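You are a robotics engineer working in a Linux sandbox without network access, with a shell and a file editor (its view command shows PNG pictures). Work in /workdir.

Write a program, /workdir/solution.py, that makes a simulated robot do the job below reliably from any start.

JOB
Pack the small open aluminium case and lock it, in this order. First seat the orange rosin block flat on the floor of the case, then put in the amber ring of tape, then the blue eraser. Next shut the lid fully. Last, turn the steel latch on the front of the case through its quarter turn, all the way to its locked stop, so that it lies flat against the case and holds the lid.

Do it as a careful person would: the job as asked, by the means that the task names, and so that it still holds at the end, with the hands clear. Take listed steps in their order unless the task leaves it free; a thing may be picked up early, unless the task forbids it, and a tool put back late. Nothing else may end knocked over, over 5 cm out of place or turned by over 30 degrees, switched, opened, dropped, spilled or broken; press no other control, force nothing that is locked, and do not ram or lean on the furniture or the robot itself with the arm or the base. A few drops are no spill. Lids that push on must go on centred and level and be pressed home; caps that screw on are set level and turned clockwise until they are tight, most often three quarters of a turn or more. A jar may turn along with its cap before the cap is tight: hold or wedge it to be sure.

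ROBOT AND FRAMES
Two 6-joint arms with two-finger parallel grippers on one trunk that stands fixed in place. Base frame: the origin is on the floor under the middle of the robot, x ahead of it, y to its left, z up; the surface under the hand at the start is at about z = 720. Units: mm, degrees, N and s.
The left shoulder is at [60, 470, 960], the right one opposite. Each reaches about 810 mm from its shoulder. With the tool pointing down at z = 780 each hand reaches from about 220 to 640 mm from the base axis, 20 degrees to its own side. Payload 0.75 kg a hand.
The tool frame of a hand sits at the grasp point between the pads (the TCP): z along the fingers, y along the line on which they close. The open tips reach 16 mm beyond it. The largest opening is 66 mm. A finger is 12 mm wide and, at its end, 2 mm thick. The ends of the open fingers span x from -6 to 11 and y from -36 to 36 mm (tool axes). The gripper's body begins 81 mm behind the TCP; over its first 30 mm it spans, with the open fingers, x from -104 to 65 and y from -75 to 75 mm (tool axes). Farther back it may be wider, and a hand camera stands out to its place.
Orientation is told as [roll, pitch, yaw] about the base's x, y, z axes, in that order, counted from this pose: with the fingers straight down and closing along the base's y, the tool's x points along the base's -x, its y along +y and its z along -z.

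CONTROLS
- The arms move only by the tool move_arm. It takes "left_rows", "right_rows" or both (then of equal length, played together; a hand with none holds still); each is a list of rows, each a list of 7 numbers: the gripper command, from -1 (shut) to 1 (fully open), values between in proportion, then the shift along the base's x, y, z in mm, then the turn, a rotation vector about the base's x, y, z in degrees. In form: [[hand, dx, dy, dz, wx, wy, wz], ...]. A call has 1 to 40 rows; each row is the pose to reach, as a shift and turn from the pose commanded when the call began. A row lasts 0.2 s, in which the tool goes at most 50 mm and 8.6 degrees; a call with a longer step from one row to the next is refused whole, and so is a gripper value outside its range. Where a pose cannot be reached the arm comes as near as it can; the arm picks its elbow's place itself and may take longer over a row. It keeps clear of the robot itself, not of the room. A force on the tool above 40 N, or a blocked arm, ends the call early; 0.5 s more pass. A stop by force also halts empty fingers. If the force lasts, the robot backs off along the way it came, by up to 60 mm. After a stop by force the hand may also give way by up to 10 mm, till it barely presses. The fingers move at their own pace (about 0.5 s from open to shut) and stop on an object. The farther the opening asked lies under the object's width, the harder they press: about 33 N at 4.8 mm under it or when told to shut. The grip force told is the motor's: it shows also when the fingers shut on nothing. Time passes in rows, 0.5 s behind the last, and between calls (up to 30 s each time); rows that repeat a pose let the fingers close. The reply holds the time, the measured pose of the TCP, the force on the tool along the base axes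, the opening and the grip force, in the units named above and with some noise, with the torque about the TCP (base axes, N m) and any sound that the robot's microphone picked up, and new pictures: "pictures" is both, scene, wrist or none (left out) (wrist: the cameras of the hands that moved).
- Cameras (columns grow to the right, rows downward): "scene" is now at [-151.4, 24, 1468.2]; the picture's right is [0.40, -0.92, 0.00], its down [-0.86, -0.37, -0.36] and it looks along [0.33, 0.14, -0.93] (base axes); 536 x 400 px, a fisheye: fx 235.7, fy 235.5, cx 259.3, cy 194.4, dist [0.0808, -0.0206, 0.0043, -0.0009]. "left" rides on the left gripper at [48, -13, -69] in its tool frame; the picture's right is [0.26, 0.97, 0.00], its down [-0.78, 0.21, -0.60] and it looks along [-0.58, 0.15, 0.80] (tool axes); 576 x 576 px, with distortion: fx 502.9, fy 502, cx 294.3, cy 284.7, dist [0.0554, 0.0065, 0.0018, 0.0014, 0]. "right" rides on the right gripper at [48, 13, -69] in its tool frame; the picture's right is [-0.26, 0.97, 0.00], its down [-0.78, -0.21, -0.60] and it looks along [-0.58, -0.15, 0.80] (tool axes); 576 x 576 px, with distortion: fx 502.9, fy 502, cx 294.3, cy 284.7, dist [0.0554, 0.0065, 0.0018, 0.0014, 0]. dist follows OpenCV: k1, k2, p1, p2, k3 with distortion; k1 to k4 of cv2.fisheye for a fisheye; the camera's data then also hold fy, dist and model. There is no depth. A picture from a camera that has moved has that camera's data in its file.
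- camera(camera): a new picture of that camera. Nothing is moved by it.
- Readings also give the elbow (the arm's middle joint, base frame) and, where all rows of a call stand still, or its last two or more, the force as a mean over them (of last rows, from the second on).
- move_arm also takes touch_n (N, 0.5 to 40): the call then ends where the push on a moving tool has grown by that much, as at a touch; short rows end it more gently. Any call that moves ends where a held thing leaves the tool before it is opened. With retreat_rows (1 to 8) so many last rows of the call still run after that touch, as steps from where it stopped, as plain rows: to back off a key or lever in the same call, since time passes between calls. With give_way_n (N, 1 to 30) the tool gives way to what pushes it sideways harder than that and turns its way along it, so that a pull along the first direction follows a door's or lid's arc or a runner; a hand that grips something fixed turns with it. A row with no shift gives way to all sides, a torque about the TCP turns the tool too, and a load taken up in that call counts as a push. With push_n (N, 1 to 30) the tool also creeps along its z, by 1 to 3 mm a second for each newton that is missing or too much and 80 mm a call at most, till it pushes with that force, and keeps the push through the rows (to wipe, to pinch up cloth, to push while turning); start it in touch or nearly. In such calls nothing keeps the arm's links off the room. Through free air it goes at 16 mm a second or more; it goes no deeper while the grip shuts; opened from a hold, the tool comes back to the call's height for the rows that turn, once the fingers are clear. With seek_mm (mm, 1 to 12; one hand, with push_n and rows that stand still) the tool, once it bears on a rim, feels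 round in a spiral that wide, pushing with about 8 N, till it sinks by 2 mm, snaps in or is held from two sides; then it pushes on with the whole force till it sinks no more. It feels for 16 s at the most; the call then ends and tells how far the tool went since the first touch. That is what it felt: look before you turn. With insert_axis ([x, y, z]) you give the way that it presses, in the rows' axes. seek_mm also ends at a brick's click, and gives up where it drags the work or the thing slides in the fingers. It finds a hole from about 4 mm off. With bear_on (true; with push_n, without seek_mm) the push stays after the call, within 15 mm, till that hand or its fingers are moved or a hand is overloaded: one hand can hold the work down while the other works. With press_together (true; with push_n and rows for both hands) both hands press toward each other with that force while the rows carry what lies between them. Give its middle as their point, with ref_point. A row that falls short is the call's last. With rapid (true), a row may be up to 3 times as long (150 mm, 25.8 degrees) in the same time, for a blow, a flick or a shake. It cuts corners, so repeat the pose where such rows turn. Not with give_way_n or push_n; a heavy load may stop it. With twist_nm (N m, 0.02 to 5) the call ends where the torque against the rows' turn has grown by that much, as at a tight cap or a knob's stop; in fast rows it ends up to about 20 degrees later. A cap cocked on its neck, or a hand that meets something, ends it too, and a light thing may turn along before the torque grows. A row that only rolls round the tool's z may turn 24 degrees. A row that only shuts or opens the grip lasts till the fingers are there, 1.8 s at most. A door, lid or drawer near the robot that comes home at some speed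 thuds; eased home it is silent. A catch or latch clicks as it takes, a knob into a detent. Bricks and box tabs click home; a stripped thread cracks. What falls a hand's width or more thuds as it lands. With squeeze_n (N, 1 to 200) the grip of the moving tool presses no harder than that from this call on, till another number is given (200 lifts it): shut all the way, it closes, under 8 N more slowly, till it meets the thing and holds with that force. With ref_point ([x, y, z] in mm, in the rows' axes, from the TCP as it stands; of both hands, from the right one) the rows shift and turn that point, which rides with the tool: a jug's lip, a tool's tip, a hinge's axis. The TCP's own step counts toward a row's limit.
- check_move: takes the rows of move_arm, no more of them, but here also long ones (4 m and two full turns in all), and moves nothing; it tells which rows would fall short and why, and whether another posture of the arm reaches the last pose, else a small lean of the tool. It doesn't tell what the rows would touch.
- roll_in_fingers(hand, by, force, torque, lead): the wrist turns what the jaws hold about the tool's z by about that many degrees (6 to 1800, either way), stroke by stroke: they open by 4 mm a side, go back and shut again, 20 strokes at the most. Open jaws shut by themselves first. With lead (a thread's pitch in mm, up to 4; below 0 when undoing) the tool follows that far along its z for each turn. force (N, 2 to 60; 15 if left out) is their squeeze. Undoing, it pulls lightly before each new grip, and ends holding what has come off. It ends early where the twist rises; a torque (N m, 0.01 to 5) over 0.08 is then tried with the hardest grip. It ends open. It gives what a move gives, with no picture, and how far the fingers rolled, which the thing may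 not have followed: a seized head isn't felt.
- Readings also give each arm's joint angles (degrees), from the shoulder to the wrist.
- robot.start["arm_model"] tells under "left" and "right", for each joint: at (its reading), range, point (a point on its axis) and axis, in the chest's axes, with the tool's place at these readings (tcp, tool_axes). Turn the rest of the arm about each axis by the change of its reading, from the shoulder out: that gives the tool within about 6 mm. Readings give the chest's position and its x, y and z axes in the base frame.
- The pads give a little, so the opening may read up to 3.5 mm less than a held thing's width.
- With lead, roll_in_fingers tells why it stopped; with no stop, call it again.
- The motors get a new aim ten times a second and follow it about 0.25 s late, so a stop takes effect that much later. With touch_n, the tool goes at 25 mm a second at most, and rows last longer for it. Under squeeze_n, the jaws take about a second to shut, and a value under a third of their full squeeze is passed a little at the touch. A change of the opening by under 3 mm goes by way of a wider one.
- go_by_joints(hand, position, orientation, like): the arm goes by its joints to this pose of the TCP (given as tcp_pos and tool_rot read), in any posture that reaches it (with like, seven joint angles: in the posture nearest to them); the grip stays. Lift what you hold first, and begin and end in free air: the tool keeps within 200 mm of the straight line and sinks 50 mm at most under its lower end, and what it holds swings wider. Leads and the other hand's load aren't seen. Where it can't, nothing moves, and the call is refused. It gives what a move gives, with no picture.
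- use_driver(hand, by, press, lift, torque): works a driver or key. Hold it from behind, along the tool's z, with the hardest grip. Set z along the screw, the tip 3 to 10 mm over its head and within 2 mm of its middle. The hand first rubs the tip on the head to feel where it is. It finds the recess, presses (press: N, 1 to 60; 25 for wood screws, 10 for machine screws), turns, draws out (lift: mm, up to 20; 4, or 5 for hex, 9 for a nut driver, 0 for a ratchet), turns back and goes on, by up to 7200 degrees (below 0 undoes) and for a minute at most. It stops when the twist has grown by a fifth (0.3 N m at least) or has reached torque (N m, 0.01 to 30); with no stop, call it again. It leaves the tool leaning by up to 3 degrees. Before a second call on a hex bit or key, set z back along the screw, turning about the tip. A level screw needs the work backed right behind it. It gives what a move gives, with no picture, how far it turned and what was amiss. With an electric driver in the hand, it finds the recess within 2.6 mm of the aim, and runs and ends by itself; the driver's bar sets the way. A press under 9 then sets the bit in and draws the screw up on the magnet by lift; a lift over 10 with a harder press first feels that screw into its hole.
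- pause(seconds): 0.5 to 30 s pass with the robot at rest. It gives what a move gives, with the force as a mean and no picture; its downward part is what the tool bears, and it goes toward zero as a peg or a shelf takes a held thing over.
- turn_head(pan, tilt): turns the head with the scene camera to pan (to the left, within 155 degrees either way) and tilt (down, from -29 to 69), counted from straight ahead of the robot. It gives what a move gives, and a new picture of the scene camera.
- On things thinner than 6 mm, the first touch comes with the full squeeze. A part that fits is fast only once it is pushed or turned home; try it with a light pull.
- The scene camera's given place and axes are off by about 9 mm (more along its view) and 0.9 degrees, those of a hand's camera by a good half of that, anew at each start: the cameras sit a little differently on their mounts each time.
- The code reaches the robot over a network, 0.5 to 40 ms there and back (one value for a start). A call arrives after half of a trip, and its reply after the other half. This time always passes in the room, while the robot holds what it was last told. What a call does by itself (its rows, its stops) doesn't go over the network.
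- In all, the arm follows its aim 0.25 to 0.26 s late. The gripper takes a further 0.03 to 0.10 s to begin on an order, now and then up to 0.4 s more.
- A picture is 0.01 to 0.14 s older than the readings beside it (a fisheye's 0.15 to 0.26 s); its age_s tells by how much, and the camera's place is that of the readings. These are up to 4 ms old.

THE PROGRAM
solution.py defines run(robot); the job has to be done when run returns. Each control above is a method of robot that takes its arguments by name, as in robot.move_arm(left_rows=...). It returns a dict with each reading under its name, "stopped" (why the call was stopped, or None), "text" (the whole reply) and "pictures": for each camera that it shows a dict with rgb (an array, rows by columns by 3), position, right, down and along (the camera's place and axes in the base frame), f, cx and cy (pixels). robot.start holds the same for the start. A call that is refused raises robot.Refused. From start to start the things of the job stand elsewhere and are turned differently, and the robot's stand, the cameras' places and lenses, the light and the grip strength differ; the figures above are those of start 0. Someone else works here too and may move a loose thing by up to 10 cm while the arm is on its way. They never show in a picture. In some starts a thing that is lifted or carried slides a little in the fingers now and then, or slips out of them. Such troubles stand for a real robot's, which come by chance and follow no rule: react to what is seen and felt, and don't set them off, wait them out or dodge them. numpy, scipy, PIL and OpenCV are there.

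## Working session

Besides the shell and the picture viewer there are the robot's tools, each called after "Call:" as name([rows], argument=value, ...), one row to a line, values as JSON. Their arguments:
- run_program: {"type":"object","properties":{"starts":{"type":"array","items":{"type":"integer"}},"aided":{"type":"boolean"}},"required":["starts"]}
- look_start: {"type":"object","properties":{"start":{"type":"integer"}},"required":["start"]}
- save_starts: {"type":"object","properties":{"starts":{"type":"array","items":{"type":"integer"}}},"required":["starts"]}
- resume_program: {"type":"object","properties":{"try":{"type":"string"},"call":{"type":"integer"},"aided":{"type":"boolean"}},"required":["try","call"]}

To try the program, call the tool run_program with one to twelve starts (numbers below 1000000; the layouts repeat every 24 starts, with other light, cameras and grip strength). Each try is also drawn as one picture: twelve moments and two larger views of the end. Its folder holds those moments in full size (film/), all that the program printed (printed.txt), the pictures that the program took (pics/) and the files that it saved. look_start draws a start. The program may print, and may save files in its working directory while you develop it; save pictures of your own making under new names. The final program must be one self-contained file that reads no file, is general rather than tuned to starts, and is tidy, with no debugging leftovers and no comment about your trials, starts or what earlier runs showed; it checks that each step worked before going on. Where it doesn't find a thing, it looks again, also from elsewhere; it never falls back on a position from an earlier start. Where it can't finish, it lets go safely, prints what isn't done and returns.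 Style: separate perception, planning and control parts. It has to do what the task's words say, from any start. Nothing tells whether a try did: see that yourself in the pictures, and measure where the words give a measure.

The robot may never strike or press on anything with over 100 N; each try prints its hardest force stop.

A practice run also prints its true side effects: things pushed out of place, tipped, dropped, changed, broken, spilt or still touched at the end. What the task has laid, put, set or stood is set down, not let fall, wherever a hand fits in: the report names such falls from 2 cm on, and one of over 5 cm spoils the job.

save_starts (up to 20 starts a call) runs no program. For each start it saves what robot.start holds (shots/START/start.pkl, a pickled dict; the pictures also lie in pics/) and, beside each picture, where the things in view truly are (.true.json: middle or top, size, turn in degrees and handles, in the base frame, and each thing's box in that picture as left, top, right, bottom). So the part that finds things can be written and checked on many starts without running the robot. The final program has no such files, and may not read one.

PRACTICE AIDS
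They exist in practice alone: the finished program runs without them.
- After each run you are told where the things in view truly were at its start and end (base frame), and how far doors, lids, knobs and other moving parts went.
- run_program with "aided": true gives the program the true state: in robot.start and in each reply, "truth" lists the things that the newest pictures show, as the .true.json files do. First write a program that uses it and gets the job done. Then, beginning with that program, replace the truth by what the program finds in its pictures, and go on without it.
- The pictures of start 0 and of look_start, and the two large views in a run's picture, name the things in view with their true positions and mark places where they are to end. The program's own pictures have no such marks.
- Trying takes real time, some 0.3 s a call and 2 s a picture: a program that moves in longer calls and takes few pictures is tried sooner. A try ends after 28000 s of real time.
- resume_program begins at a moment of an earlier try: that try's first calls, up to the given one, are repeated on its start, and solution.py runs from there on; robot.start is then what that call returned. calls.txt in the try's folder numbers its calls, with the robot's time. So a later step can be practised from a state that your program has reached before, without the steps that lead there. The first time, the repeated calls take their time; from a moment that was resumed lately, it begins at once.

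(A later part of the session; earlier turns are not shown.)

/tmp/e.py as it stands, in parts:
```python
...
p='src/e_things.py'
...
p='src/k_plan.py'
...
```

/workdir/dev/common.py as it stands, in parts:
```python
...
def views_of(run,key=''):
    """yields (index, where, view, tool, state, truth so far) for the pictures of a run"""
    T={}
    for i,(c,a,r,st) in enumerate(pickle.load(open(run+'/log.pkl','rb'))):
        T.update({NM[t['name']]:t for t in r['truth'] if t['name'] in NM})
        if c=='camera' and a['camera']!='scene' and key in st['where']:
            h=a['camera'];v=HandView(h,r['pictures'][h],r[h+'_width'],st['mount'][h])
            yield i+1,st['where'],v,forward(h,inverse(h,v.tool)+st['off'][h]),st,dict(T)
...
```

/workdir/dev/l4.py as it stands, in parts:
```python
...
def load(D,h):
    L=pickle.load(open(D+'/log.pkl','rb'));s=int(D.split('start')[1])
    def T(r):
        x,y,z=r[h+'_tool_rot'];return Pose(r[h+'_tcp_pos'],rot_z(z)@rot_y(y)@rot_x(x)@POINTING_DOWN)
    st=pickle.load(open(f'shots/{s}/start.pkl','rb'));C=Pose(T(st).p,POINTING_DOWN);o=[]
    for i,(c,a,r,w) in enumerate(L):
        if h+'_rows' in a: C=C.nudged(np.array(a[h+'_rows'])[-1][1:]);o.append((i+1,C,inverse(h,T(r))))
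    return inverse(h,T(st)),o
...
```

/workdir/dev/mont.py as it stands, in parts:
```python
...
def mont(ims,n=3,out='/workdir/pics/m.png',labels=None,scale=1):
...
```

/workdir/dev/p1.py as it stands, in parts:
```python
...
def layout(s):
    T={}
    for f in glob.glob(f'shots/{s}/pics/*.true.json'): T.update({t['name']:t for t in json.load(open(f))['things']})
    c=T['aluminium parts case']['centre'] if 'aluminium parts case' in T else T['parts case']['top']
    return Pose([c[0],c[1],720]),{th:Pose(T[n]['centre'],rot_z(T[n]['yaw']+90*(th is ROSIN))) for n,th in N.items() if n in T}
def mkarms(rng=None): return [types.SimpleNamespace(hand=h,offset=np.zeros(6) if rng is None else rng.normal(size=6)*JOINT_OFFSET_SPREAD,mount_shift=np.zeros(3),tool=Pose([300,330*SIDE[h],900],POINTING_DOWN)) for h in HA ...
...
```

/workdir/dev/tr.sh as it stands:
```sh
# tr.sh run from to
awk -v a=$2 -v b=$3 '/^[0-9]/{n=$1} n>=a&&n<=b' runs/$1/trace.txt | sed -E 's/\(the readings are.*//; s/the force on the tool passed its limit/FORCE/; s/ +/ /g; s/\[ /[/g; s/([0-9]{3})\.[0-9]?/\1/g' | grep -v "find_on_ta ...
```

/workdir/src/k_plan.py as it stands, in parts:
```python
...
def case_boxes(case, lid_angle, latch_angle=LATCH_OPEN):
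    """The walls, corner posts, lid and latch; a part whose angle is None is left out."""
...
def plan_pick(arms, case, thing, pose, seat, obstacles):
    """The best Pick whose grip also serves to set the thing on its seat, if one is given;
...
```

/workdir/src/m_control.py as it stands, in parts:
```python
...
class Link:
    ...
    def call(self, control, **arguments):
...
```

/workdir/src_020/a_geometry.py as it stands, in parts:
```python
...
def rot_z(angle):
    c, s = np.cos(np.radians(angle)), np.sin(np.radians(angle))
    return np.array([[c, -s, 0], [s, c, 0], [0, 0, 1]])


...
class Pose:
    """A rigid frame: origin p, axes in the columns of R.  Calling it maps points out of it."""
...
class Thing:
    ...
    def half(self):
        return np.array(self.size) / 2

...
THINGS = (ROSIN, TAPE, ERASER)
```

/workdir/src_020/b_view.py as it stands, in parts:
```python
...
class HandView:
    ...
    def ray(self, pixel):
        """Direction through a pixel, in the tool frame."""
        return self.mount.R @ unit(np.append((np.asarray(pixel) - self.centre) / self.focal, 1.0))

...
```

Call:
run_program(starts=[60,61,62,63], aided=true)

```text
start 60: the program ran to its end; ended at 834 s after 419 calls; force stops 0; side effects: none; picture: runs/021_start60/film.png
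truly, at the start (base frame, mm): rosin block middle [296.0, -208.0, 728.0], turned 17.0 degrees; parts case top [420.0, 0.0, 723.0], turned -90.0 degrees; blue eraser middle [265.0, 139.0, 724.0], turned -2.0 degrees; parts case lid middle [487.0, 0.0, 805.0], turned to 100.0 degrees (shut 0.0, open 100.0); parts case latch middle [365.0, 0.0, 743.0], turned to 80.0 degrees (shut 0.0, open 80.0); aluminium parts case middle [420.0, 0.0, 745.0], turned -90.0 degrees; glass screen guard middle [552.0, 171.0, 720.0], turned 142.0 degrees; sealed cleaner tin middle [629.0, 73.0, 788.0], turned 83.0 degrees; alcohol bottle cap middle [669.0, -152.0, 822.0], turned 72.0 degrees; repair book cover middle [545.0, 338.0, 734.0], turned to -0.0 degrees (shut 0.0, open 180.0); repair book middle [545.0, 338.0, 727.0], turned 86.0 degrees; toothpick pot cap middle [659.0, -226.0, 784.0], turned 90.0 degrees; phone display middle [677.0, 67.0, 792.0], turned 173.0 degrees; navy curtain middle [524.0, -482.0, 1033.0], its own corners [[504.0, -649.0, 153.0], [533.0, -308.0, 154.0], [537.0, -305.0, 1910.0], [519.0, -650.0, 1910.0]], 2% lying open; alcohol bottle middle [669.0, -152.0, 766.0], turned 72.0 degrees; toothpick middle [650.0, -229.0, 753.0], turned 90.0 degrees
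truly, at the end (base frame, mm): rosin block middle [422.0, 0.0, 731.0], turned 93.0 degrees; blue eraser middle [265.0, 139.0, 724.0], turned -2.0 degrees; parts case lid middle [487.0, 0.0, 805.0], turned to 100.0 degrees (shut 0.0, open 100.0); steel parts dish middle [490.0, 455.0, 728.0], turned 90.0 degrees; repair book cover middle [545.0, 338.0, 734.0], turned to -0.0 degrees (shut 0.0, open 180.0); repair book middle [545.0, 338.0, 727.0], turned 86.0 degrees; navy curtain middle [524.0, -482.0, 1033.0], its own corners [[504.0, -649.0, 153.0], [533.0, -308.0, 154.0], [537.0, -305.0, 1910.0], [519.0, -650.0, 1910.0]], 2% lying open; glass screen guard middle [552.0, 171.0, 720.0], turned 142.0 degrees; desk lamp plug middle [570.0, 520.0, 753.0], turned 90.0 degrees; heating mat plug middle [440.0, 640.0, 753.0], turned 90.0 degrees; aluminium parts case middle [420.0, 0.0, 745.0], turned -90.0 degrees; toothpick pot cap middle [659.0, -226.0, 784.0], turned 90.0 degrees; white wiping rag middle [643.0, 213.0, 724.0], its own corners [[643.0, 114.0, 721.0], [579.0, 206.0, 721.0], [646.0, 307.0, 721.0], [581.0, 221.0, 723.0]], 58% lying open; desk lamp cord middle [661.0, 427.0, 731.0]; alcohol bottle middle [669.0, -152.0, 766.0], turned 72.0 degrees; sealed cleaner tin middle [629.0, 73.0, 788.0], turned 83.0 degrees
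truly, parts that move: parts case lid turns from 0 (shut) to 100 (open) degrees: 100 at the start, 100 to 100 on the way, 100 at the end; parts case latch turns from 0 (shut) to 80 (open) degrees: 80 at the start, 80 to 80 on the way, 80 at the end; repair book cover turns from 0 (shut) to 180 (open) degrees: -0 at the start, -0 to -0 on the way, -0 at the end; parts case handle turns from 0 (shut) to 178 (open) degrees: 0 at the start, 0 to 0.1 on the way, 0.1 at the end; nipper handle turns from 0 (shut) to 28 (open) degrees: -0 at the start, -0 to -0 on the way, -0 at the end; lamp lower arm turns from -15 (shut) to 35 (open) degrees: -0 at the start, -0 to -0 on the way, -0 at the end; lamp swivel turns from -70 (shut) to 70 (open) degrees: -0 at the start, -0 to -0 on the way, -0 at the end
injected; trying again
the rosin block has left the fingers; trying again
the ring of tape is no longer where it was; trying again
the ring of tape is not to be seen; trying again
the ring of tape is not to be seen; trying again
the ring of tape is not to be seen; trying again
the ring of tape is not to be seen; trying again
the ring of tape is not to be seen; trying again
the ring of tape is not to be seen; trying again
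the ring of tape is not to be seen; trying again
Gave up: the ring of tape is not to be seen.  Not done: pack the ring of tape, pack the eraser, shut the lid, lock the latch.

start 61: the program ran to its end; ended at 1037 s after 469 calls; force stops 0; side effects: none; picture: runs/021_start61/film.png
truly, at the start (base frame, mm): rosin block middle [388.0, -53.0, 728.0], turned 174.0 degrees; amber tape roll middle [332.0, 82.0, 726.0], turned -9.0 degrees; blue eraser middle [389.0, 172.0, 724.0], turned -129.0 degrees; parts case lid middle [537.0, 0.0, 805.0], turned to 100.0 degrees (shut 0.0, open 100.0); parts case latch middle [415.0, 0.0, 743.0], turned to 80.0 degrees (shut 0.0, open 80.0); parts case handle middle [554.0, 0.0, 817.0], turned to 0.0 degrees (shut 0.0, open 178.0); aluminium parts case middle [470.0, 0.0, 745.0], turned -90.0 degrees; glass screen guard middle [602.0, 171.0, 720.0], turned 142.0 degrees; repair book cover middle [595.0, 338.0, 734.0], turned to -0.0 degrees (shut 0.0, open 180.0); repair book middle [595.0, 338.0, 727.0], turned 86.0 degrees; sealed cleaner tin middle [679.0, 74.0, 788.0], turned 83.0 degrees; lamp lower arm middle [789.0, 208.0, 942.0], turned to -0.0 degrees (shut -15.0, open 35.0); steel parts dish middle [540.0, 455.0, 728.0], turned 90.0 degrees; navy curtain middle [575.0, -482.0, 1033.0], its own corners [[555.0, -649.0, 153.0], [583.0, -308.0, 154.0], [587.0, -305.0, 1910.0], [569.0, -650.0, 1910.0]], 2% lying open; white wiping rag middle [693.0, 213.0, 724.0], its own corners [[693.0, 115.0, 721.0], [628.0, 207.0, 721.0], [696.0, 307.0, 721.0], [631.0, 221.0, 723.0]], 58% lying open; alcohol bottle cap middle [719.0, -152.0, 822.0], turned 72.0 degrees
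truly, at the end (base frame, mm): parts case lid middle [474.0, -2.0, 792.0], turned to -0.0 degrees (shut 0.0, open 100.0); parts case latch middle [432.0, -1.0, 756.0], turned to 0.1 degrees (shut 0.0, open 80.0); steel parts dish middle [540.0, 455.0, 728.0], turned 90.0 degrees; repair book cover middle [595.0, 338.0, 734.0], turned to -0.0 degrees (shut 0.0, open 180.0); repair book middle [595.0, 338.0, 727.0], turned 86.0 degrees; navy curtain middle [575.0, -482.0, 1033.0], its own corners [[555.0, -649.0, 153.0], [583.0, -308.0, 154.0], [587.0, -305.0, 1910.0], [569.0, -650.0, 1910.0]], 2% lying open; heating mat plug middle [490.0, 640.0, 753.0], turned 90.0 degrees; glass screen guard middle [602.0, 171.0, 720.0], turned 142.0 degrees; parts case handle middle [459.0, -2.0, 806.0], turned to -0.0 degrees (shut 0.0, open 178.0); aluminium parts case middle [474.0, -2.0, 745.0], turned -91.0 degrees; white wiping rag middle [693.0, 213.0, 724.0], its own corners [[693.0, 115.0, 721.0], [628.0, 207.0, 721.0], [696.0, 307.0, 721.0], [631.0, 221.0, 723.0]], 58% lying open; toothpick pot cap middle [709.0, -226.0, 784.0], turned 90.0 degrees; desk lamp cord middle [711.0, 427.0, 731.0]
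truly, parts that move: parts case lid turns from 0 (shut) to 100 (open) degrees: 100 at the start, -0 to 100 on the way, -0 at the end; parts case latch turns from 0 (shut) to 80 (open) degrees: 80 at the start, 0.1 to 80 on the way, 0.1 at the end; parts case handle turns from 0 (shut) to 178 (open) degrees: 0 at the start, 0 to 0.1 on the way, -0 at the end; repair book cover turns from 0 (shut) to 180 (open) degrees: -0 at the start, -0 to -0 on the way, -0 at the end; lamp lower arm turns from -15 (shut) to 35 (open) degrees: -0 at the start, -0 to -0 on the way, -0 at the end; nipper handle turns from 0 (shut) to 28 (open) degrees: -0 at the start, -0 to -0 on the way, -0 at the end; lamp swivel turns from -70 (shut) to 70 (open) degrees: -0 at the start, -0 to -0 on the way, -0 at the end
injected; trying again
the rosin block has left the fingers; trying again
injected; trying again
the ring of tape has left the fingers; trying again
injected; trying again
the eraser has left the fingers; trying again
the eraser is not to be seen; trying again
the eraser is not to be seen; trying again
the eraser is not to be seen; trying again
the eraser is not to be seen; trying again
the eraser is not to be seen; trying again
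the eraser is not to be seen; trying again
The case is packed, shut and locked.

start 62: the program ran to its end; ended at 425 s after 194 calls; force stops 0; side effects: none; picture: runs/021_start62/film.png
truly, at the start (base frame, mm): rosin block middle [366.0, -133.0, 728.0], turned -147.0 degrees; amber tape roll middle [321.0, 1.0, 726.0], turned -41.0 degrees; blue eraser middle [440.0, 199.0, 724.0], turned -41.0 degrees; parts case lid middle [537.0, -50.0, 805.0], turned to 100.0 degrees (shut 0.0, open 100.0); parts case latch middle [415.0, -50.0, 743.0], turned to 80.0 degrees (shut 0.0, open 80.0); parts case handle middle [554.0, -50.0, 817.0], turned to 0.0 degrees (shut 0.0, open 178.0); aluminium parts case middle [470.0, -50.0, 745.0], turned -90.0 degrees; alcohol bottle cap middle [719.0, -202.0, 822.0], turned 72.0 degrees; sealed cleaner tin middle [679.0, 23.0, 788.0], turned 83.0 degrees
truly, at the end (base frame, mm): parts case lid middle [475.0, -54.0, 792.0], turned to -0.0 degrees (shut 0.0, open 100.0); parts case latch middle [433.0, -52.0, 756.0], turned to 0.1 degrees (shut 0.0, open 80.0); steel parts dish middle [540.0, 405.0, 728.0], turned 90.0 degrees; parts case handle middle [460.0, -54.0, 806.0], turned to -0.0 degrees (shut 0.0, open 178.0); repair book cover middle [595.0, 288.0, 734.0], turned to -0.0 degrees (shut 0.0, open 180.0); heating mat plug middle [490.0, 590.0, 753.0], turned 90.0 degrees; repair book middle [595.0, 288.0, 727.0], turned 86.0 degrees; navy curtain middle [574.0, -532.0, 1033.0], its own corners [[554.0, -699.0, 153.0], [583.0, -358.0, 154.0], [587.0, -355.0, 1910.0], [569.0, -700.0, 1910.0]], 2% lying open; aluminium parts case middle [475.0, -54.0, 745.0], turned -92.0 degrees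; desk lamp plug middle [620.0, 470.0, 753.0], turned 90.0 degrees; glass screen guard middle [602.0, 121.0, 720.0], turned 142.0 degrees; toothpick pot cap middle [709.0, -276.0, 784.0], turned 90.0 degrees; toothpick middle [700.0, -279.0, 753.0], turned 90.0 degrees; toothpick middle [704.0, -272.0, 753.0], turned 90.0 degrees; toothpick middle [706.0, -280.0, 753.0], turned 90.0 degrees; toothpick middle [705.0, -265.0, 753.0], turned 90.0 degrees
truly, parts that move: parts case lid turns from 0 (shut) to 100 (open) degrees: 100 at the start, -0 to 100 on the way, -0 at the end; parts case latch turns from 0 (shut) to 80 (open) degrees: 80 at the start, 0.1 to 80 on the way, 0.1 at the end; parts case handle turns from 0 (shut) to 178 (open) degrees: 0 at the start, 0 to 0.2 on the way, -0 at the end; repair book cover turns from 0 (shut) to 180 (open) degrees: -0 at the start, -0 to -0 on the way, -0 at the end; nipper handle turns from 0 (shut) to 28 (open) degrees: -0 at the start, -0 to -0 on the way, -0 at the end; lamp lower arm turns from -15 (shut) to 35 (open) degrees: -0 at the start, -0 to -0 on the way, -0 at the end
injected; trying again
the rosin block has left the fingers; trying again
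injected; trying again
the ring of tape has left the fingers; trying again
injected; trying again
the eraser has left the fingers; trying again
the fingers missed the eraser; trying again
The case is packed, shut and locked.

start 63: the program ran to its end; ended at 263 s after 113 calls; force stops 0; side effects: none; picture: runs/021_start63/film.png
truly, at the start (base frame, mm): rosin block middle [296.0, -125.0, 728.0], turned 63.0 degrees; amber tape roll middle [338.0, 155.0, 726.0], turned -64.0 degrees; blue eraser middle [419.0, 144.0, 724.0], turned 149.0 degrees; parts case lid middle [537.0, 0.0, 805.0], turned to 100.0 degrees (shut 0.0, open 100.0); parts case latch middle [415.0, 0.0, 743.0], turned to 80.0 degrees (shut 0.0, open 80.0); parts case handle middle [554.0, 0.0, 817.0], turned to 0.0 degrees (shut 0.0, open 178.0); aluminium parts case middle [470.0, 0.0, 745.0], turned -90.0 degrees; alcohol bottle cap middle [719.0, -152.0, 822.0], turned 72.0 degrees; glass screen guard middle [602.0, 171.0, 720.0], turned 142.0 degrees; navy curtain middle [574.0, -482.0, 1033.0], its own corners [[554.0, -649.0, 153.0], [583.0, -308.0, 154.0], [587.0, -305.0, 1910.0], [569.0, -650.0, 1910.0]], 2% lying open; toothpick pot cap middle [709.0, -226.0, 784.0], turned 90.0 degrees; sealed cleaner tin middle [679.0, 73.0, 788.0], turned 83.0 degrees; toothpick middle [700.0, -229.0, 753.0], turned 90.0 degrees; repair book cover middle [595.0, 338.0, 734.0], turned to -0.0 degrees (shut 0.0, open 180.0)
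truly, at the end (base frame, mm): parts case lid middle [474.0, -3.0, 792.0], turned to -0.0 degrees (shut 0.0, open 100.0); parts case latch middle [431.0, -2.0, 756.0], turned to 0.1 degrees (shut 0.0, open 80.0); steel parts dish middle [540.0, 455.0, 728.0], turned 90.0 degrees; repair book cover middle [595.0, 338.0, 734.0], turned to -0.0 degrees (shut 0.0, open 180.0); navy curtain middle [574.0, -482.0, 1033.0], its own corners [[554.0, -649.0, 153.0], [583.0, -308.0, 154.0], [587.0, -305.0, 1910.0], [569.0, -650.0, 1910.0]], 2% lying open; repair book middle [595.0, 338.0, 727.0], turned 86.0 degrees; heating mat plug middle [490.0, 640.0, 753.0], turned 90.0 degrees; parts case handle middle [459.0, -2.0, 806.0], turned to -0.0 degrees (shut 0.0, open 178.0); glass screen guard middle [602.0, 171.0, 720.0], turned 142.0 degrees; aluminium parts case middle [474.0, -3.0, 745.0], turned -91.0 degrees; toothpick pot cap middle [709.0, -226.0, 784.0], turned 90.0 degrees; toothpick middle [705.0, -215.0, 753.0], turned 90.0 degrees; white wiping rag middle [693.0, 213.0, 724.0], its own corners [[693.0, 114.0, 721.0], [629.0, 206.0, 721.0], [696.0, 307.0, 721.0], [631.0, 221.0, 723.0]], 58% lying open; toothpick middle [709.0, -223.0, 753.0], turned 90.0 degrees; toothpick pot middle [709.0, -226.0, 752.0], turned 90.0 degrees; desk lamp cord middle [711.0, 427.0, 731.0]
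truly, parts that move: parts case lid turns from 0 (shut) to 100 (open) degrees: 100 at the start, -0 to 100 on the way, -0 at the end; parts case latch turns from 0 (shut) to 80 (open) degrees: 80 at the start, 0.1 to 80 on the way, 0.1 at the end; parts case handle turns from 0 (shut) to 178 (open) degrees: 0 at the start, 0 to 0 on the way, -0 at the end; repair book cover turns from 0 (shut) to 180 (open) degrees: -0 at the start, -0 to -0 on the way, -0 at the end; nipper handle turns from 0 (shut) to 28 (open) degrees: -0 at the start, -0 to -0 on the way, -0 at the end; lamp lower arm turns from -15 (shut) to 35 (open) degrees: -0 at the start, -0 to -0 on the way, -0 at the end
injected; trying again
the rosin block has left the fingers; trying again
injected; trying again
the ring of tape has left the fingers; trying again
injected; trying again
the eraser has left the fingers; trying again
The case is packed, shut and locked.
```

```bash
cd /workdir && grep -n "tape" runs/021_start60/trace.txt | cut -c1-170 | head -40; ls runs/021_start60 runs/021_start60/film
```

```text
47:28 PIC l tape=228,75,726 y-171 t0;
48:    find_on_table ring of tape 0.84 [227.8  76.6 725.5] -2
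108:    find_on_table ring of tape 0.89 [227.1  76.7 725.2] 2
111:78 PIC r tape=165,152,726 y-169 t0;
117:SETBACK the ring of tape is no longer where it was
121:    find_on_table ring of tape 0.45 [165.3 153.7 726. ] 2
171:SETBACK the ring of tape is not to be seen
175:    find_on_table ring of tape 0.42 [165.1 153.5 726. ] 3
224:SETBACK the ring of tape is not to be seen
228:    find_on_table ring of tape 0.42 [165.1 153.6 726. ] 3
278:SETBACK the ring of tape is not to be seen
282:    find_on_table ring of tape 0.43 [165.2 153.7 726.1] 3
328:SETBACK the ring of tape is not to be seen
332:    find_on_table ring of tape 0.42 [165.1 153.8 726. ] 3
379:SETBACK the ring of tape is not to be seen
383:    find_on_table ring of tape 0.42 [165.2 153.8 726. ] 3
432:SETBACK the ring of tape is not to be seen
436:    find_on_table ring of tape 0.41 [165.4 153.8 726. ] 2
485:SETBACK the ring of tape is not to be seen
489:    find_on_table ring of tape 0.42 [165.3 153.6 726. ] 2
539:SETBACK the ring of tape is not to be seen
runs/021_start60:
calls.txt
film
film.png
log.pkl
mov.pkl
pics
printed.txt
solution.py
trace.txt

runs/021_start60/film:
00_0s.png
01_35s.png
02_71s.png
03_127s.png
04_160s.png
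05_204s.png
06_258s.png
07_325s.png
08_408s.png
09_568s.png
10_706s.png
11_834s.png
```

View /workdir/runs/021_start60/film.png

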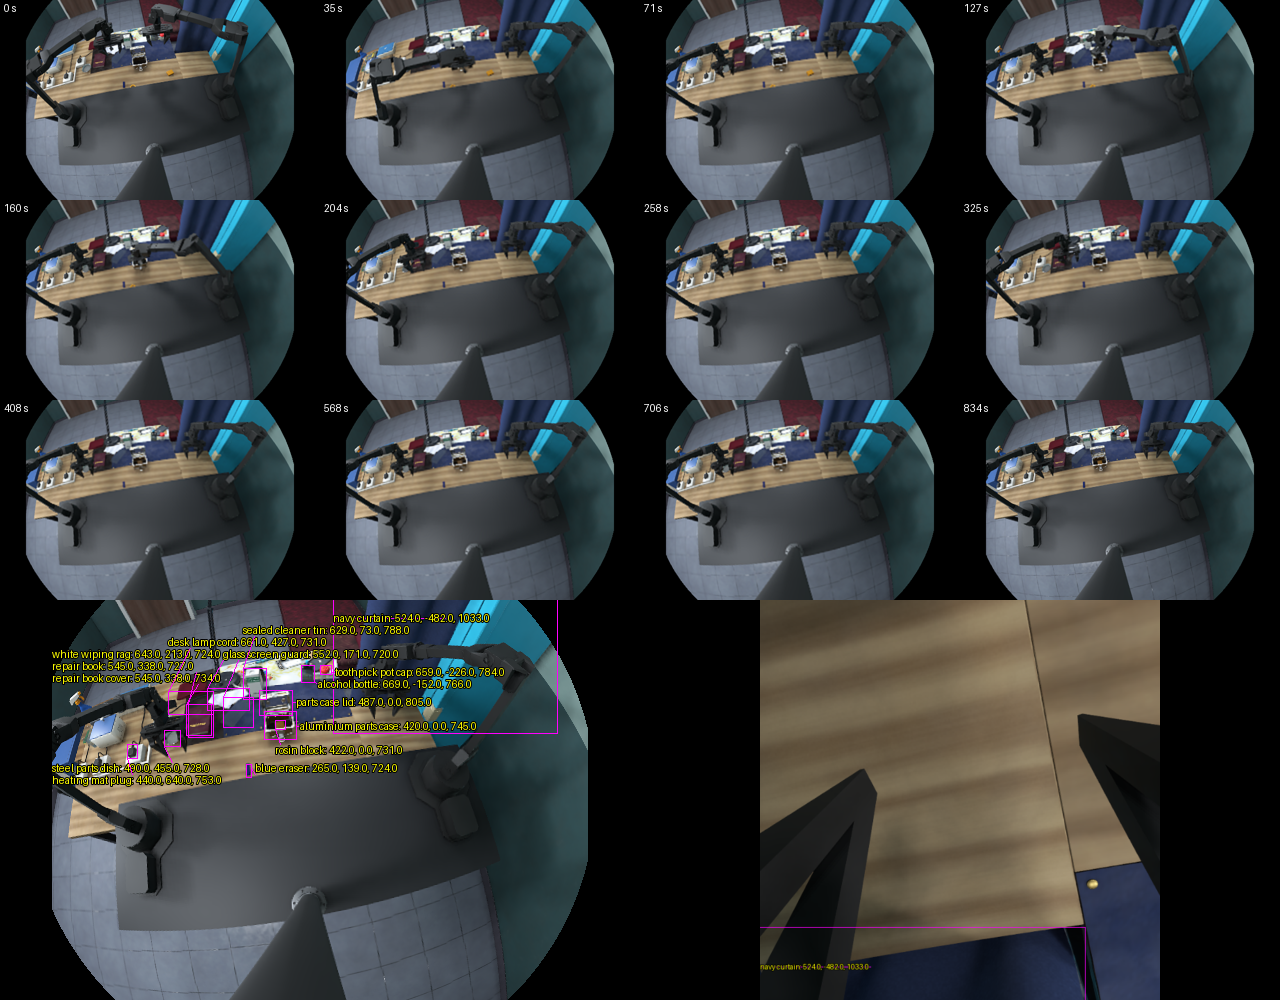

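```bash
cd /workdir && bash dev/tr.sh 021_start60 70 116 | cut -c1-130 | head -70; cat dev/mont.py
```

```text
70 165s r let_go to [420 -0.1 785 ] miss [0.5 0.1 0.6] w 42.3 q58 F9
72 172s r locate/view_case/travel/go to [355 -40.8 865] miss [1. -0.1 1.5] w 65.9 q63 F27
73 PIC r rosin=422,0,731 y93 t0;
 fit_case 0.88
 find_in_case 0.67 [422 1. 730]
 plan_pick ('right', 'lean 26', 58.3) True
74 178s r close_in/travel/go to [250 52.2 773] miss [0. 0.8 0.5] w 65.9 q73 F5
75 PIC r
 find_on_table ring of tape 0.89 [227 76.7 725] 2
 find_on_table eraser 0.82 [264 142 723] -1
77 182s r close_in to [234 68.7 741] miss [0.8 0.7 0.9] w 58.1 q70 F20
78 PIC r tape=165,152,726 y-169 t0;
79 184s r close_in to [250 52.3 773] miss [1.4 1.9 -0.4] w 58.1 q73 F23
 plan_pick ('right', 'lean 26', 58.3) True
81 188s r close_in/travel/go to [251 54.1 773] miss [0.9 1.4 1.2] w 66.2 q69 F21
82 PIC r
 find_on_table eraser 0.88 [264 142 723] -2
SETBACK the ring of tape is no longer where it was
83 193s r locate/survey/travel/park/go to [292 -340 875] miss [0.8 1.5 0.8] w 66.2 q119 F16
84 197s l locate/survey/travel/go to [263 103 932 ] miss [-2.4 -1.2 -1.4] w 66.3 q83 F19
85 PIC l
 find_on_table eraser 0.91 [265 140 723 ] -2
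86 200s l locate/survey/travel/go to [225 24.3 917] miss [0.9 -0.4 -0.4] w 66.3 q67 F24
87 PIC l
 find_on_table eraser 0.92 [265 140 722] -2
88 204s l locate/survey/travel/go to [263 238 932 ] miss [0.5 0.9 -0.2] w 66.3 q108 F17
89 PIC l
90 207s l locate/survey/travel/park/go to [292 340 875] miss [-1. 0.5 1.1] w 66.3 q120 F7
91 210s r locate/survey/travel/go to [268 -107 920] miss [-0.5 -0.1 -0.9] w 66.2 q84 F17
92 PIC r
93 213s r locate/survey/travel/go to [268 -242 920] miss [0.2 -2.1 1.6] w 66.2 q109 F17
94 PIC r
95 215s r locate/survey/travel/park/go to [292 -340 875] miss [1.1 -0.1 0.2] w 66.2 q119 F15
96 219s l locate/survey/travel/go to [183 38.9 932 ] miss [-0.4 0.7 -1.3] w 66.3 q79 F20
97 PIC l
 find_in_case 0.41 [431 1.3 729 ]
 find_on_table eraser 0.89 [264 141 723] -2
98 222s l locate/survey/travel/go to [183 168 932 ] miss [1.3 -0.1 0.4] w 66.3 q108 F16
99 PIC l
 find_on_table eraser 0.89 [265 141 723] -3
100 226s l locate/survey/travel/park/go to [292 340 875] miss [0.9 -0.1 -1.6] w 66.3 q120 F6
101 230s r locate/survey/travel/go to [188 -42.8 920] miss [0.1 0.5 -0.9] w 66.2 q80 F18
102 PIC r
 find_in_case 0.44 [433 1.9 729 ]
 find_in_case 0.42 [414 -3.3 745]
103 234s r locate/survey/travel/park/go to [292 -340 875] miss [0.9 0.7 -0.1] w 66.2 q119 F16
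104 238s l locate/survey/travel/go to [334 38.9 896] miss [1.3 -0.5 1.2] w 66.3 q67 F25
105 PIC l
106 242s l locate/survey/travel/go to [183 298 932 ] miss [-1.6 1.6 0.9] w 66.3 q129 F14
107 PIC l
108 245s l locate/survey/travel/go to [334 168 896] miss [-0.3 2.1 -0.1] w 66.3 q100 F16
109 PIC l
110 248s l locate/survey/travel/park/go to [292 340 875] miss [-0. -1.2 0.7] w 66.3 q120 F15
111 251s r locate/survey/travel/go to [188 -172 920] miss [-1.4 1.2 1.3] w 66.2 q110 F12
112 PIC r
113 254s r locate/survey/travel/go to [343 -42.8 887] miss [-1.9 0.1 -0.3] w 66.2 q68 F21
114 PIC r
115 258s r locate/survey/travel/park/go to [292 -340 875] miss [0.7 0. -1.1] w 66.2 q120 F14
116 260s l locate/survey/travel/go to [334 298 896] miss [0.3 -1.2 0.4] w 66.3 q118 F8
import sys,numpy as np
from PIL import Image,ImageDraw
def mont(ims,n=3,out='/workdir/pics/m.png',labels=None,scale=1):
    ims=[Image.open(i).convert('RGB') if isinstance(i,str) else Image.fromarray(i).convert('RGB') for i in ims]
    if scale!=1: ims=[i.resize((int(i.width*scale),int(i.height*scale)),Image.LANCZOS) for i in ims]
    w=max(i.width for i in ims);h=max(i.height for i in ims)
    M=Image.new('RGB',(w*min(n,len(ims)),h*((len(ims)+n-1)//n)))
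    for k,i in enumerate(ims):
        M.paste(i,(w*(k%n),h*(k//n)))
        if labels: ImageDraw.Draw(M).text((w*(k%n)+3,h*(k//n)+3),str(labels[k]),fill=(0,255,0))
    M.save(out)
if __name__=='__main__':
    fs=sys.argv[3:]
    mont(fs,int(sys.argv[1]),labels=[f.split('/')[-1] for f in fs],scale=float(sys.argv[2]))
```

```bash
cd /workdir && cat > dev/pv.py <<'E'
"""pv.py run scale cols call...: pictures of a run"""
from common import *
run,sc,cols,calls=sys.argv[1],float(sys.argv[2]),int(sys.argv[3]),list(map(int,sys.argv[4:]))
L=pickle.load(open(f'runs/{run}/log.pkl','rb'))
mont([np.asarray(L[i-1][2]['pictures'][L[i-1][1]['camera']]['rgb']) for i in calls],cols,'/tmp/a.png',calls,sc)
E
python3 dev/pv.py 021_start60 0.7 3 78 85 87 97 99 107
python3 - <<'E'
import sys;sys.path.insert(0,'dev')
from p1 import *
for s in range(24):
    c,P=layout(s);print(s,c.p[:2],*[(t.name[:4],*p.p[:2].astype(int).tolist()) for t,p in P.items()])
E
```

```text
0 [470.   0.] ('rosi', 426, -242) ('ring', 271, -17) ('eras', 267, 97)
1 [470.   0.] ('rosi', 375, -84) ('ring', 390, 49) ('eras', 397, 167)
2 [420.  50.] ('rosi', 353, -44) ('ring', 244, -29) ('eras', 362, 264)
3 [470. -50.] ('rosi', 365, -151) ('eras', 291, 154)
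4 [470. -50.] ('rosi', 321, -284) ('ring', 384, 76) ('eras', 263, 35)
5 [470. -50.] ('rosi', 311, -233) ('ring', 241, 56) ('eras', 403, 156)
6 [470. -50.] ('rosi', 258, -142) ('ring', 239, 63) ('eras', 291, 144)
7 [470.   0.] ('rosi', 294, -47) ('ring', 341, 90) ('eras', 336, 177)
8 [420.   0.] ('rosi', 266, -82) ('ring', 328, 35) ('eras', 258, 160)
9 [420.  50.] ('rosi', 362, -163) ('ring', 278, 56) ('eras', 286, 246)
10 [420. -50.] ('rosi', 288, -207) ('ring', 289, 43) ('eras', 348, 106)
11 [420. -50.] ('rosi', 313, -183) ('ring', 263, 69) ('eras', 294, -6)
12 [420.   0.] ('rosi', 296, -208) ('eras', 265, 139)
13 [470.   0.] ('rosi', 388, -53) ('ring', 332, 82) ('eras', 389, 172)
14 [470. -50.] ('rosi', 366, -133) ('ring', 321, 1) ('eras', 440, 199)
15 [470.   0.] ('rosi', 296, -125) ('ring', 338, 155) ('eras', 419, 144)
16 [420.   0.] ('rosi', 295, -82) ('ring', 246, 52) ('eras', 292, 182)
17 [520.   0.] ('rosi', 416, -220) ('ring', 289, -25) ('eras', 483, 234)
18 [420.  50.] ('rosi', 282, -163) ('ring', 246, -62)
19 [470.   0.] ('rosi', 413, -232) ('eras', 440, 107)
20 [470.   0.] ('rosi', 365, -162) ('ring', 264, -49) ('eras', 391, 255)
21 [420. -50.] ('rosi', 349, -269) ('ring', 363, 69)
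22 [420.  50.] ('rosi', 375, -198) ('ring', 319, 72)
23 [420.  50.] ('rosi', 322, 33) ('ring', 247, 96) ('eras', 283, 162)
```

View /tmp/a.png

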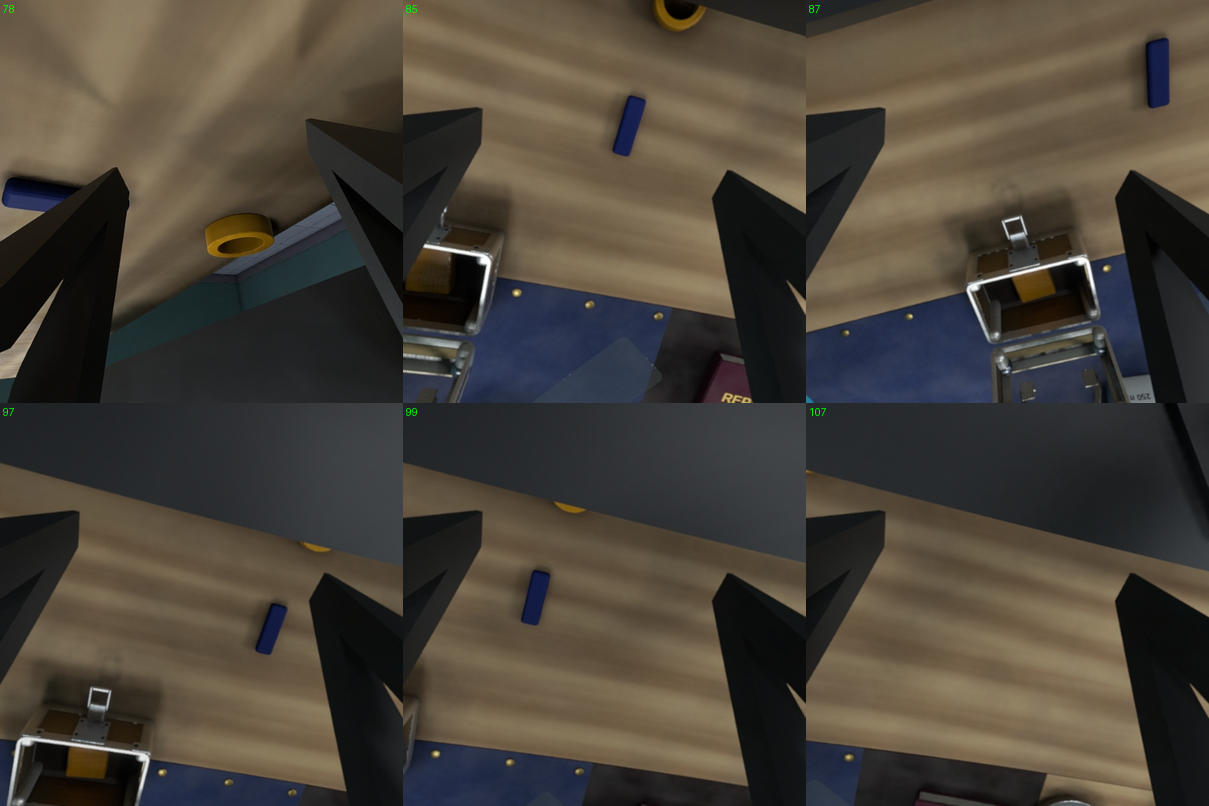

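```bash
cd /workdir && python3 - <<'E'
import sys,re;sys.path.insert(0,'dev')
from common import *
for i,w,v,tool,st,T in views_of('runs/021_start60'):
    if i in(78,82,85,97,99):
        eye=tool(v.mount.p);print(i,'eye',eye)
        px={78:[(130,560),(300,490),(560,383)],85:[(390,2),(570,48)],97:[(3,86),(570,230)],99:[(3,100),(570,225)]}.get(i,[])
        for p in px:
            r=tool.R@v.ray(p);print('  ray',r,'at x=177',eye+r*(177-eye[0])/r[0],'at x=-100',eye+r*(-100-eye[0])/r[0])
        if i==78:
            for p in[(175,467),(470,285)]:
                r=tool.R@v.ray(p);print('  table edge',eye+r*(720-eye[2])/r[2])
for d in sorted(glob.glob('runs/0*/trace.txt')):
    t=open(d).read()
    for n in('rosin','tape','eraser','case'):
        P=[tuple(map(int,m)) for m in re.findall(n+r'=(-?\d+),(-?\d+),(\d+) y(-?\d+)',t)]
        for a,b in zip(P,P[1:]):
            if a[2]==b[2] and 20<np.hypot(a[0]-b[0],a[1]-b[1])<105: print(d[5:-10],n,a,b,'%.0f'%np.hypot(a[0]-b[0],a[1]-b[1]))
E
```

```text
78 eye [287.33  -5.48 803.18]
  ray [-0.24  0.97 -0.01] at x=177 [177.   449.58 796.52] at x=-100 [-100.   1592.02  779.8 ]
  ray [-0.51  0.85 -0.1 ] at x=177 [177.   179.59 782.25] at x=-100 [-100.    644.21  729.7 ]
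  ray [-0.84  0.5  -0.21] at x=177 [177.    60.03 775.94] at x=-100 [-100.    224.52  707.56]
  table edge [126.9  494.71 720.  ]
  table edge [135.71 105.75 720.  ]
82 eye [310.4  -14.74 835.95]
85 eye [ 245.97   91.11 1024.95]
  ray [-0.26  0.19 -0.95] at x=177 [177.   142.19 772.28] at x=-100 [-100.    347.33 -242.45]
  ray [-0.24  0.48 -0.84] at x=177 [177.   225.41 786.61] at x=-100 [-100.    764.75 -170.58]
97 eye [ 168.53   27.98 1025.43]
  ray [ 0.03 -0.4  -0.91] at x=177 [177.   -82.1  775.54] at x=-100 [-100.   3516.36 8944.43]
  ray [ 0.03  0.57 -0.82] at x=177 [177.   218.46 753.6 ] at x=-100 [ -100.   -6008.51  9639.88]
99 eye [ 169.86  156.77 1027.07]
  ray [ 0.05 -0.4  -0.92] at x=177 [177.   102.49 901.05] at x=-100 [-100.   2209.29 5792.57]
  ray [ 0.02  0.58 -0.82] at x=177 [177.   337.49 771.27] at x=-100 [ -100.   -6677.05 10700.36]
012_start0 rosin (426, -242, 728, 169) (369, -207, 728, 169) 67
014_start4 eraser (263, 35, 724, 82) (273, -16, 724, 84) 52
018_start13 rosin (388, -53, 728, 174) (328, -7, 728, 173) 76
018_start17 eraser (483, 234, 724, -131) (510, 163, 724, -124) 76
018_start22 tape (319, 72, 726, 155) (332, 162, 726, 148) 91
019_start35 eraser (294, -6, 724, 170) (357, 70, 724, 174) 99
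019_start38 eraser (440, 199, 724, -41) (379, 216, 724, -38) 63
020_start42 rosin (282, -163, 728, 77) (236, -138, 728, 74) 52
020_start45 tape (363, 69, 726, -132) (413, 75, 726, -138) 50
020_start45 tape (413, 75, 726, -138) (451, 80, 726, -137) 38
020_start50 rosin (353, -44, 728, -158) (444, -44, 728, -146) 91
020_start51 rosin (365, -151, 728, 128) (326, -62, 728, 138) 97
021_start60 tape (228, 75, 726, -171) (165, 152, 726, -169) 99
```

```bash
cd /workdir && cat > dev/p5.py <<'E'
"""map of where things can be taken: S with a grip for the seat, r only to be laid anew, . not at all"""
from p1 import *
def cell(a):
    th,x,y,yaw=a;th=THINGS[th];arms=mkarms();case=Pose([420,0,720])
    pose=Pose([x,y,720+th.half[2]],rot_z(yaw));obs=case_boxes(case,100)
    k=plan_pick(arms,case,th,pose,None,obs)
    return '.' if k is None else 'r'
if __name__=='__main__':
    from multiprocessing import Pool
    P=Pool();xs=eval(sys.argv[1]);ys=eval(sys.argv[2])
    for th in range(3):
        yaws=[0] if th==1 else range(-90,90,30)
        print(THINGS[th].name,'y:',ys,'yaws',list(yaws))
        for x in xs:
            r=P.map(cell,[(th,x,y,w) for y in ys for w in yaws]);n=len(yaws)
            print(x,*[''.join(r[i:i+n]) for i in range(0,len(r),n)],flush=True)
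E
time OMP_NUM_THREADS=1 python3 dev/p5.py "[155,170,185,200,215,230,245,260]" "[-280,-200,-120,-40,40,120,200,280]"
```

```text
rosin block y: [-280, -200, -120, -40, 40, 120, 200, 280] yaws [-90, -60, -30, 0, 30, 60]
155 ...... ...... ...... ...... ...... ...... ...... ......
170 ...r.. ...r.. ...r.. ...r.. ...r.. ...r.. ...r.. ...r..
185 ..rr.. ..rrr. ..rrr. ..rrr. ..rrr. ..rrr. ..rrr. ...rr.
200 ..rrr. ..rrr. ..rrr. ..rrr. ..rrr. ..rrr. ..rrr. ..rrr.
215 .rrrr. .rrrr. .rrrrr .rrrrr .rrrrr .rrrrr ..rrrr ..rrrr
230 .rrrrr .rrrrr .rrrrr .rrrrr .rrrrr .rrrrr .rrrrr .rrrrr
245 .rrrrr .rrrrr .rrrrr .rrrrr .rrrrr .rrrrr .rrrrr .rrrrr
260 rrrrrr rrrrrr rrrrrr rrrrrr rrrrrr rrrrrr rrrrrr rrrrrr
ring of tape y: [-280, -200, -120, -40, 40, 120, 200, 280] yaws [0]
155 . . . . . . . .
170 r r r r r r r r
185 r r r r r r r r
200 r r r r r r r r
215 r r r r r r r r
230 r r r r r r r r
245 r r r r r r r r
260 r r r r r r r r
eraser y: [-280, -200, -120, -40, 40, 120, 200, 280] yaws [-90, -60, -30, 0, 30, 60]
155 ...... ...... ...... ...... ...... ...... ...... ......
170 ...r.. ...r.. ...r.. ...r.. ...r.. ...r.. ...r.. ...r..
185 ..rr.. ..rrr. ..rrr. ..rrr. ..rrr. ..rrr. ..rrr. ...rr.
200 ..rrr. ..rrr. ..rrr. ..rrr. ..rrr. ..rrr. ..rrr. ..rrr.
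215 .rrrr. .rrrr. .rrrrr .rrrrr .rrrrr .rrrrr ..rrrr ..rrrr
230 .rrrrr .rrrrr .rrrrr .rrrrr .rrrrr .rrrrr .rrrrr .rrrrr
245 .rrrrr .rrrrr .rrrrr .rrrrr .rrrrr .rrrrr .rrrrr .rrrrr
260 rrrrrr rrrrrr rrrrrr rrrrrr rrrrrr rrrrrr rrrrrr rrrrrr
real	1m42.951s
user	3m22.396s
sys	0m0.107s
```

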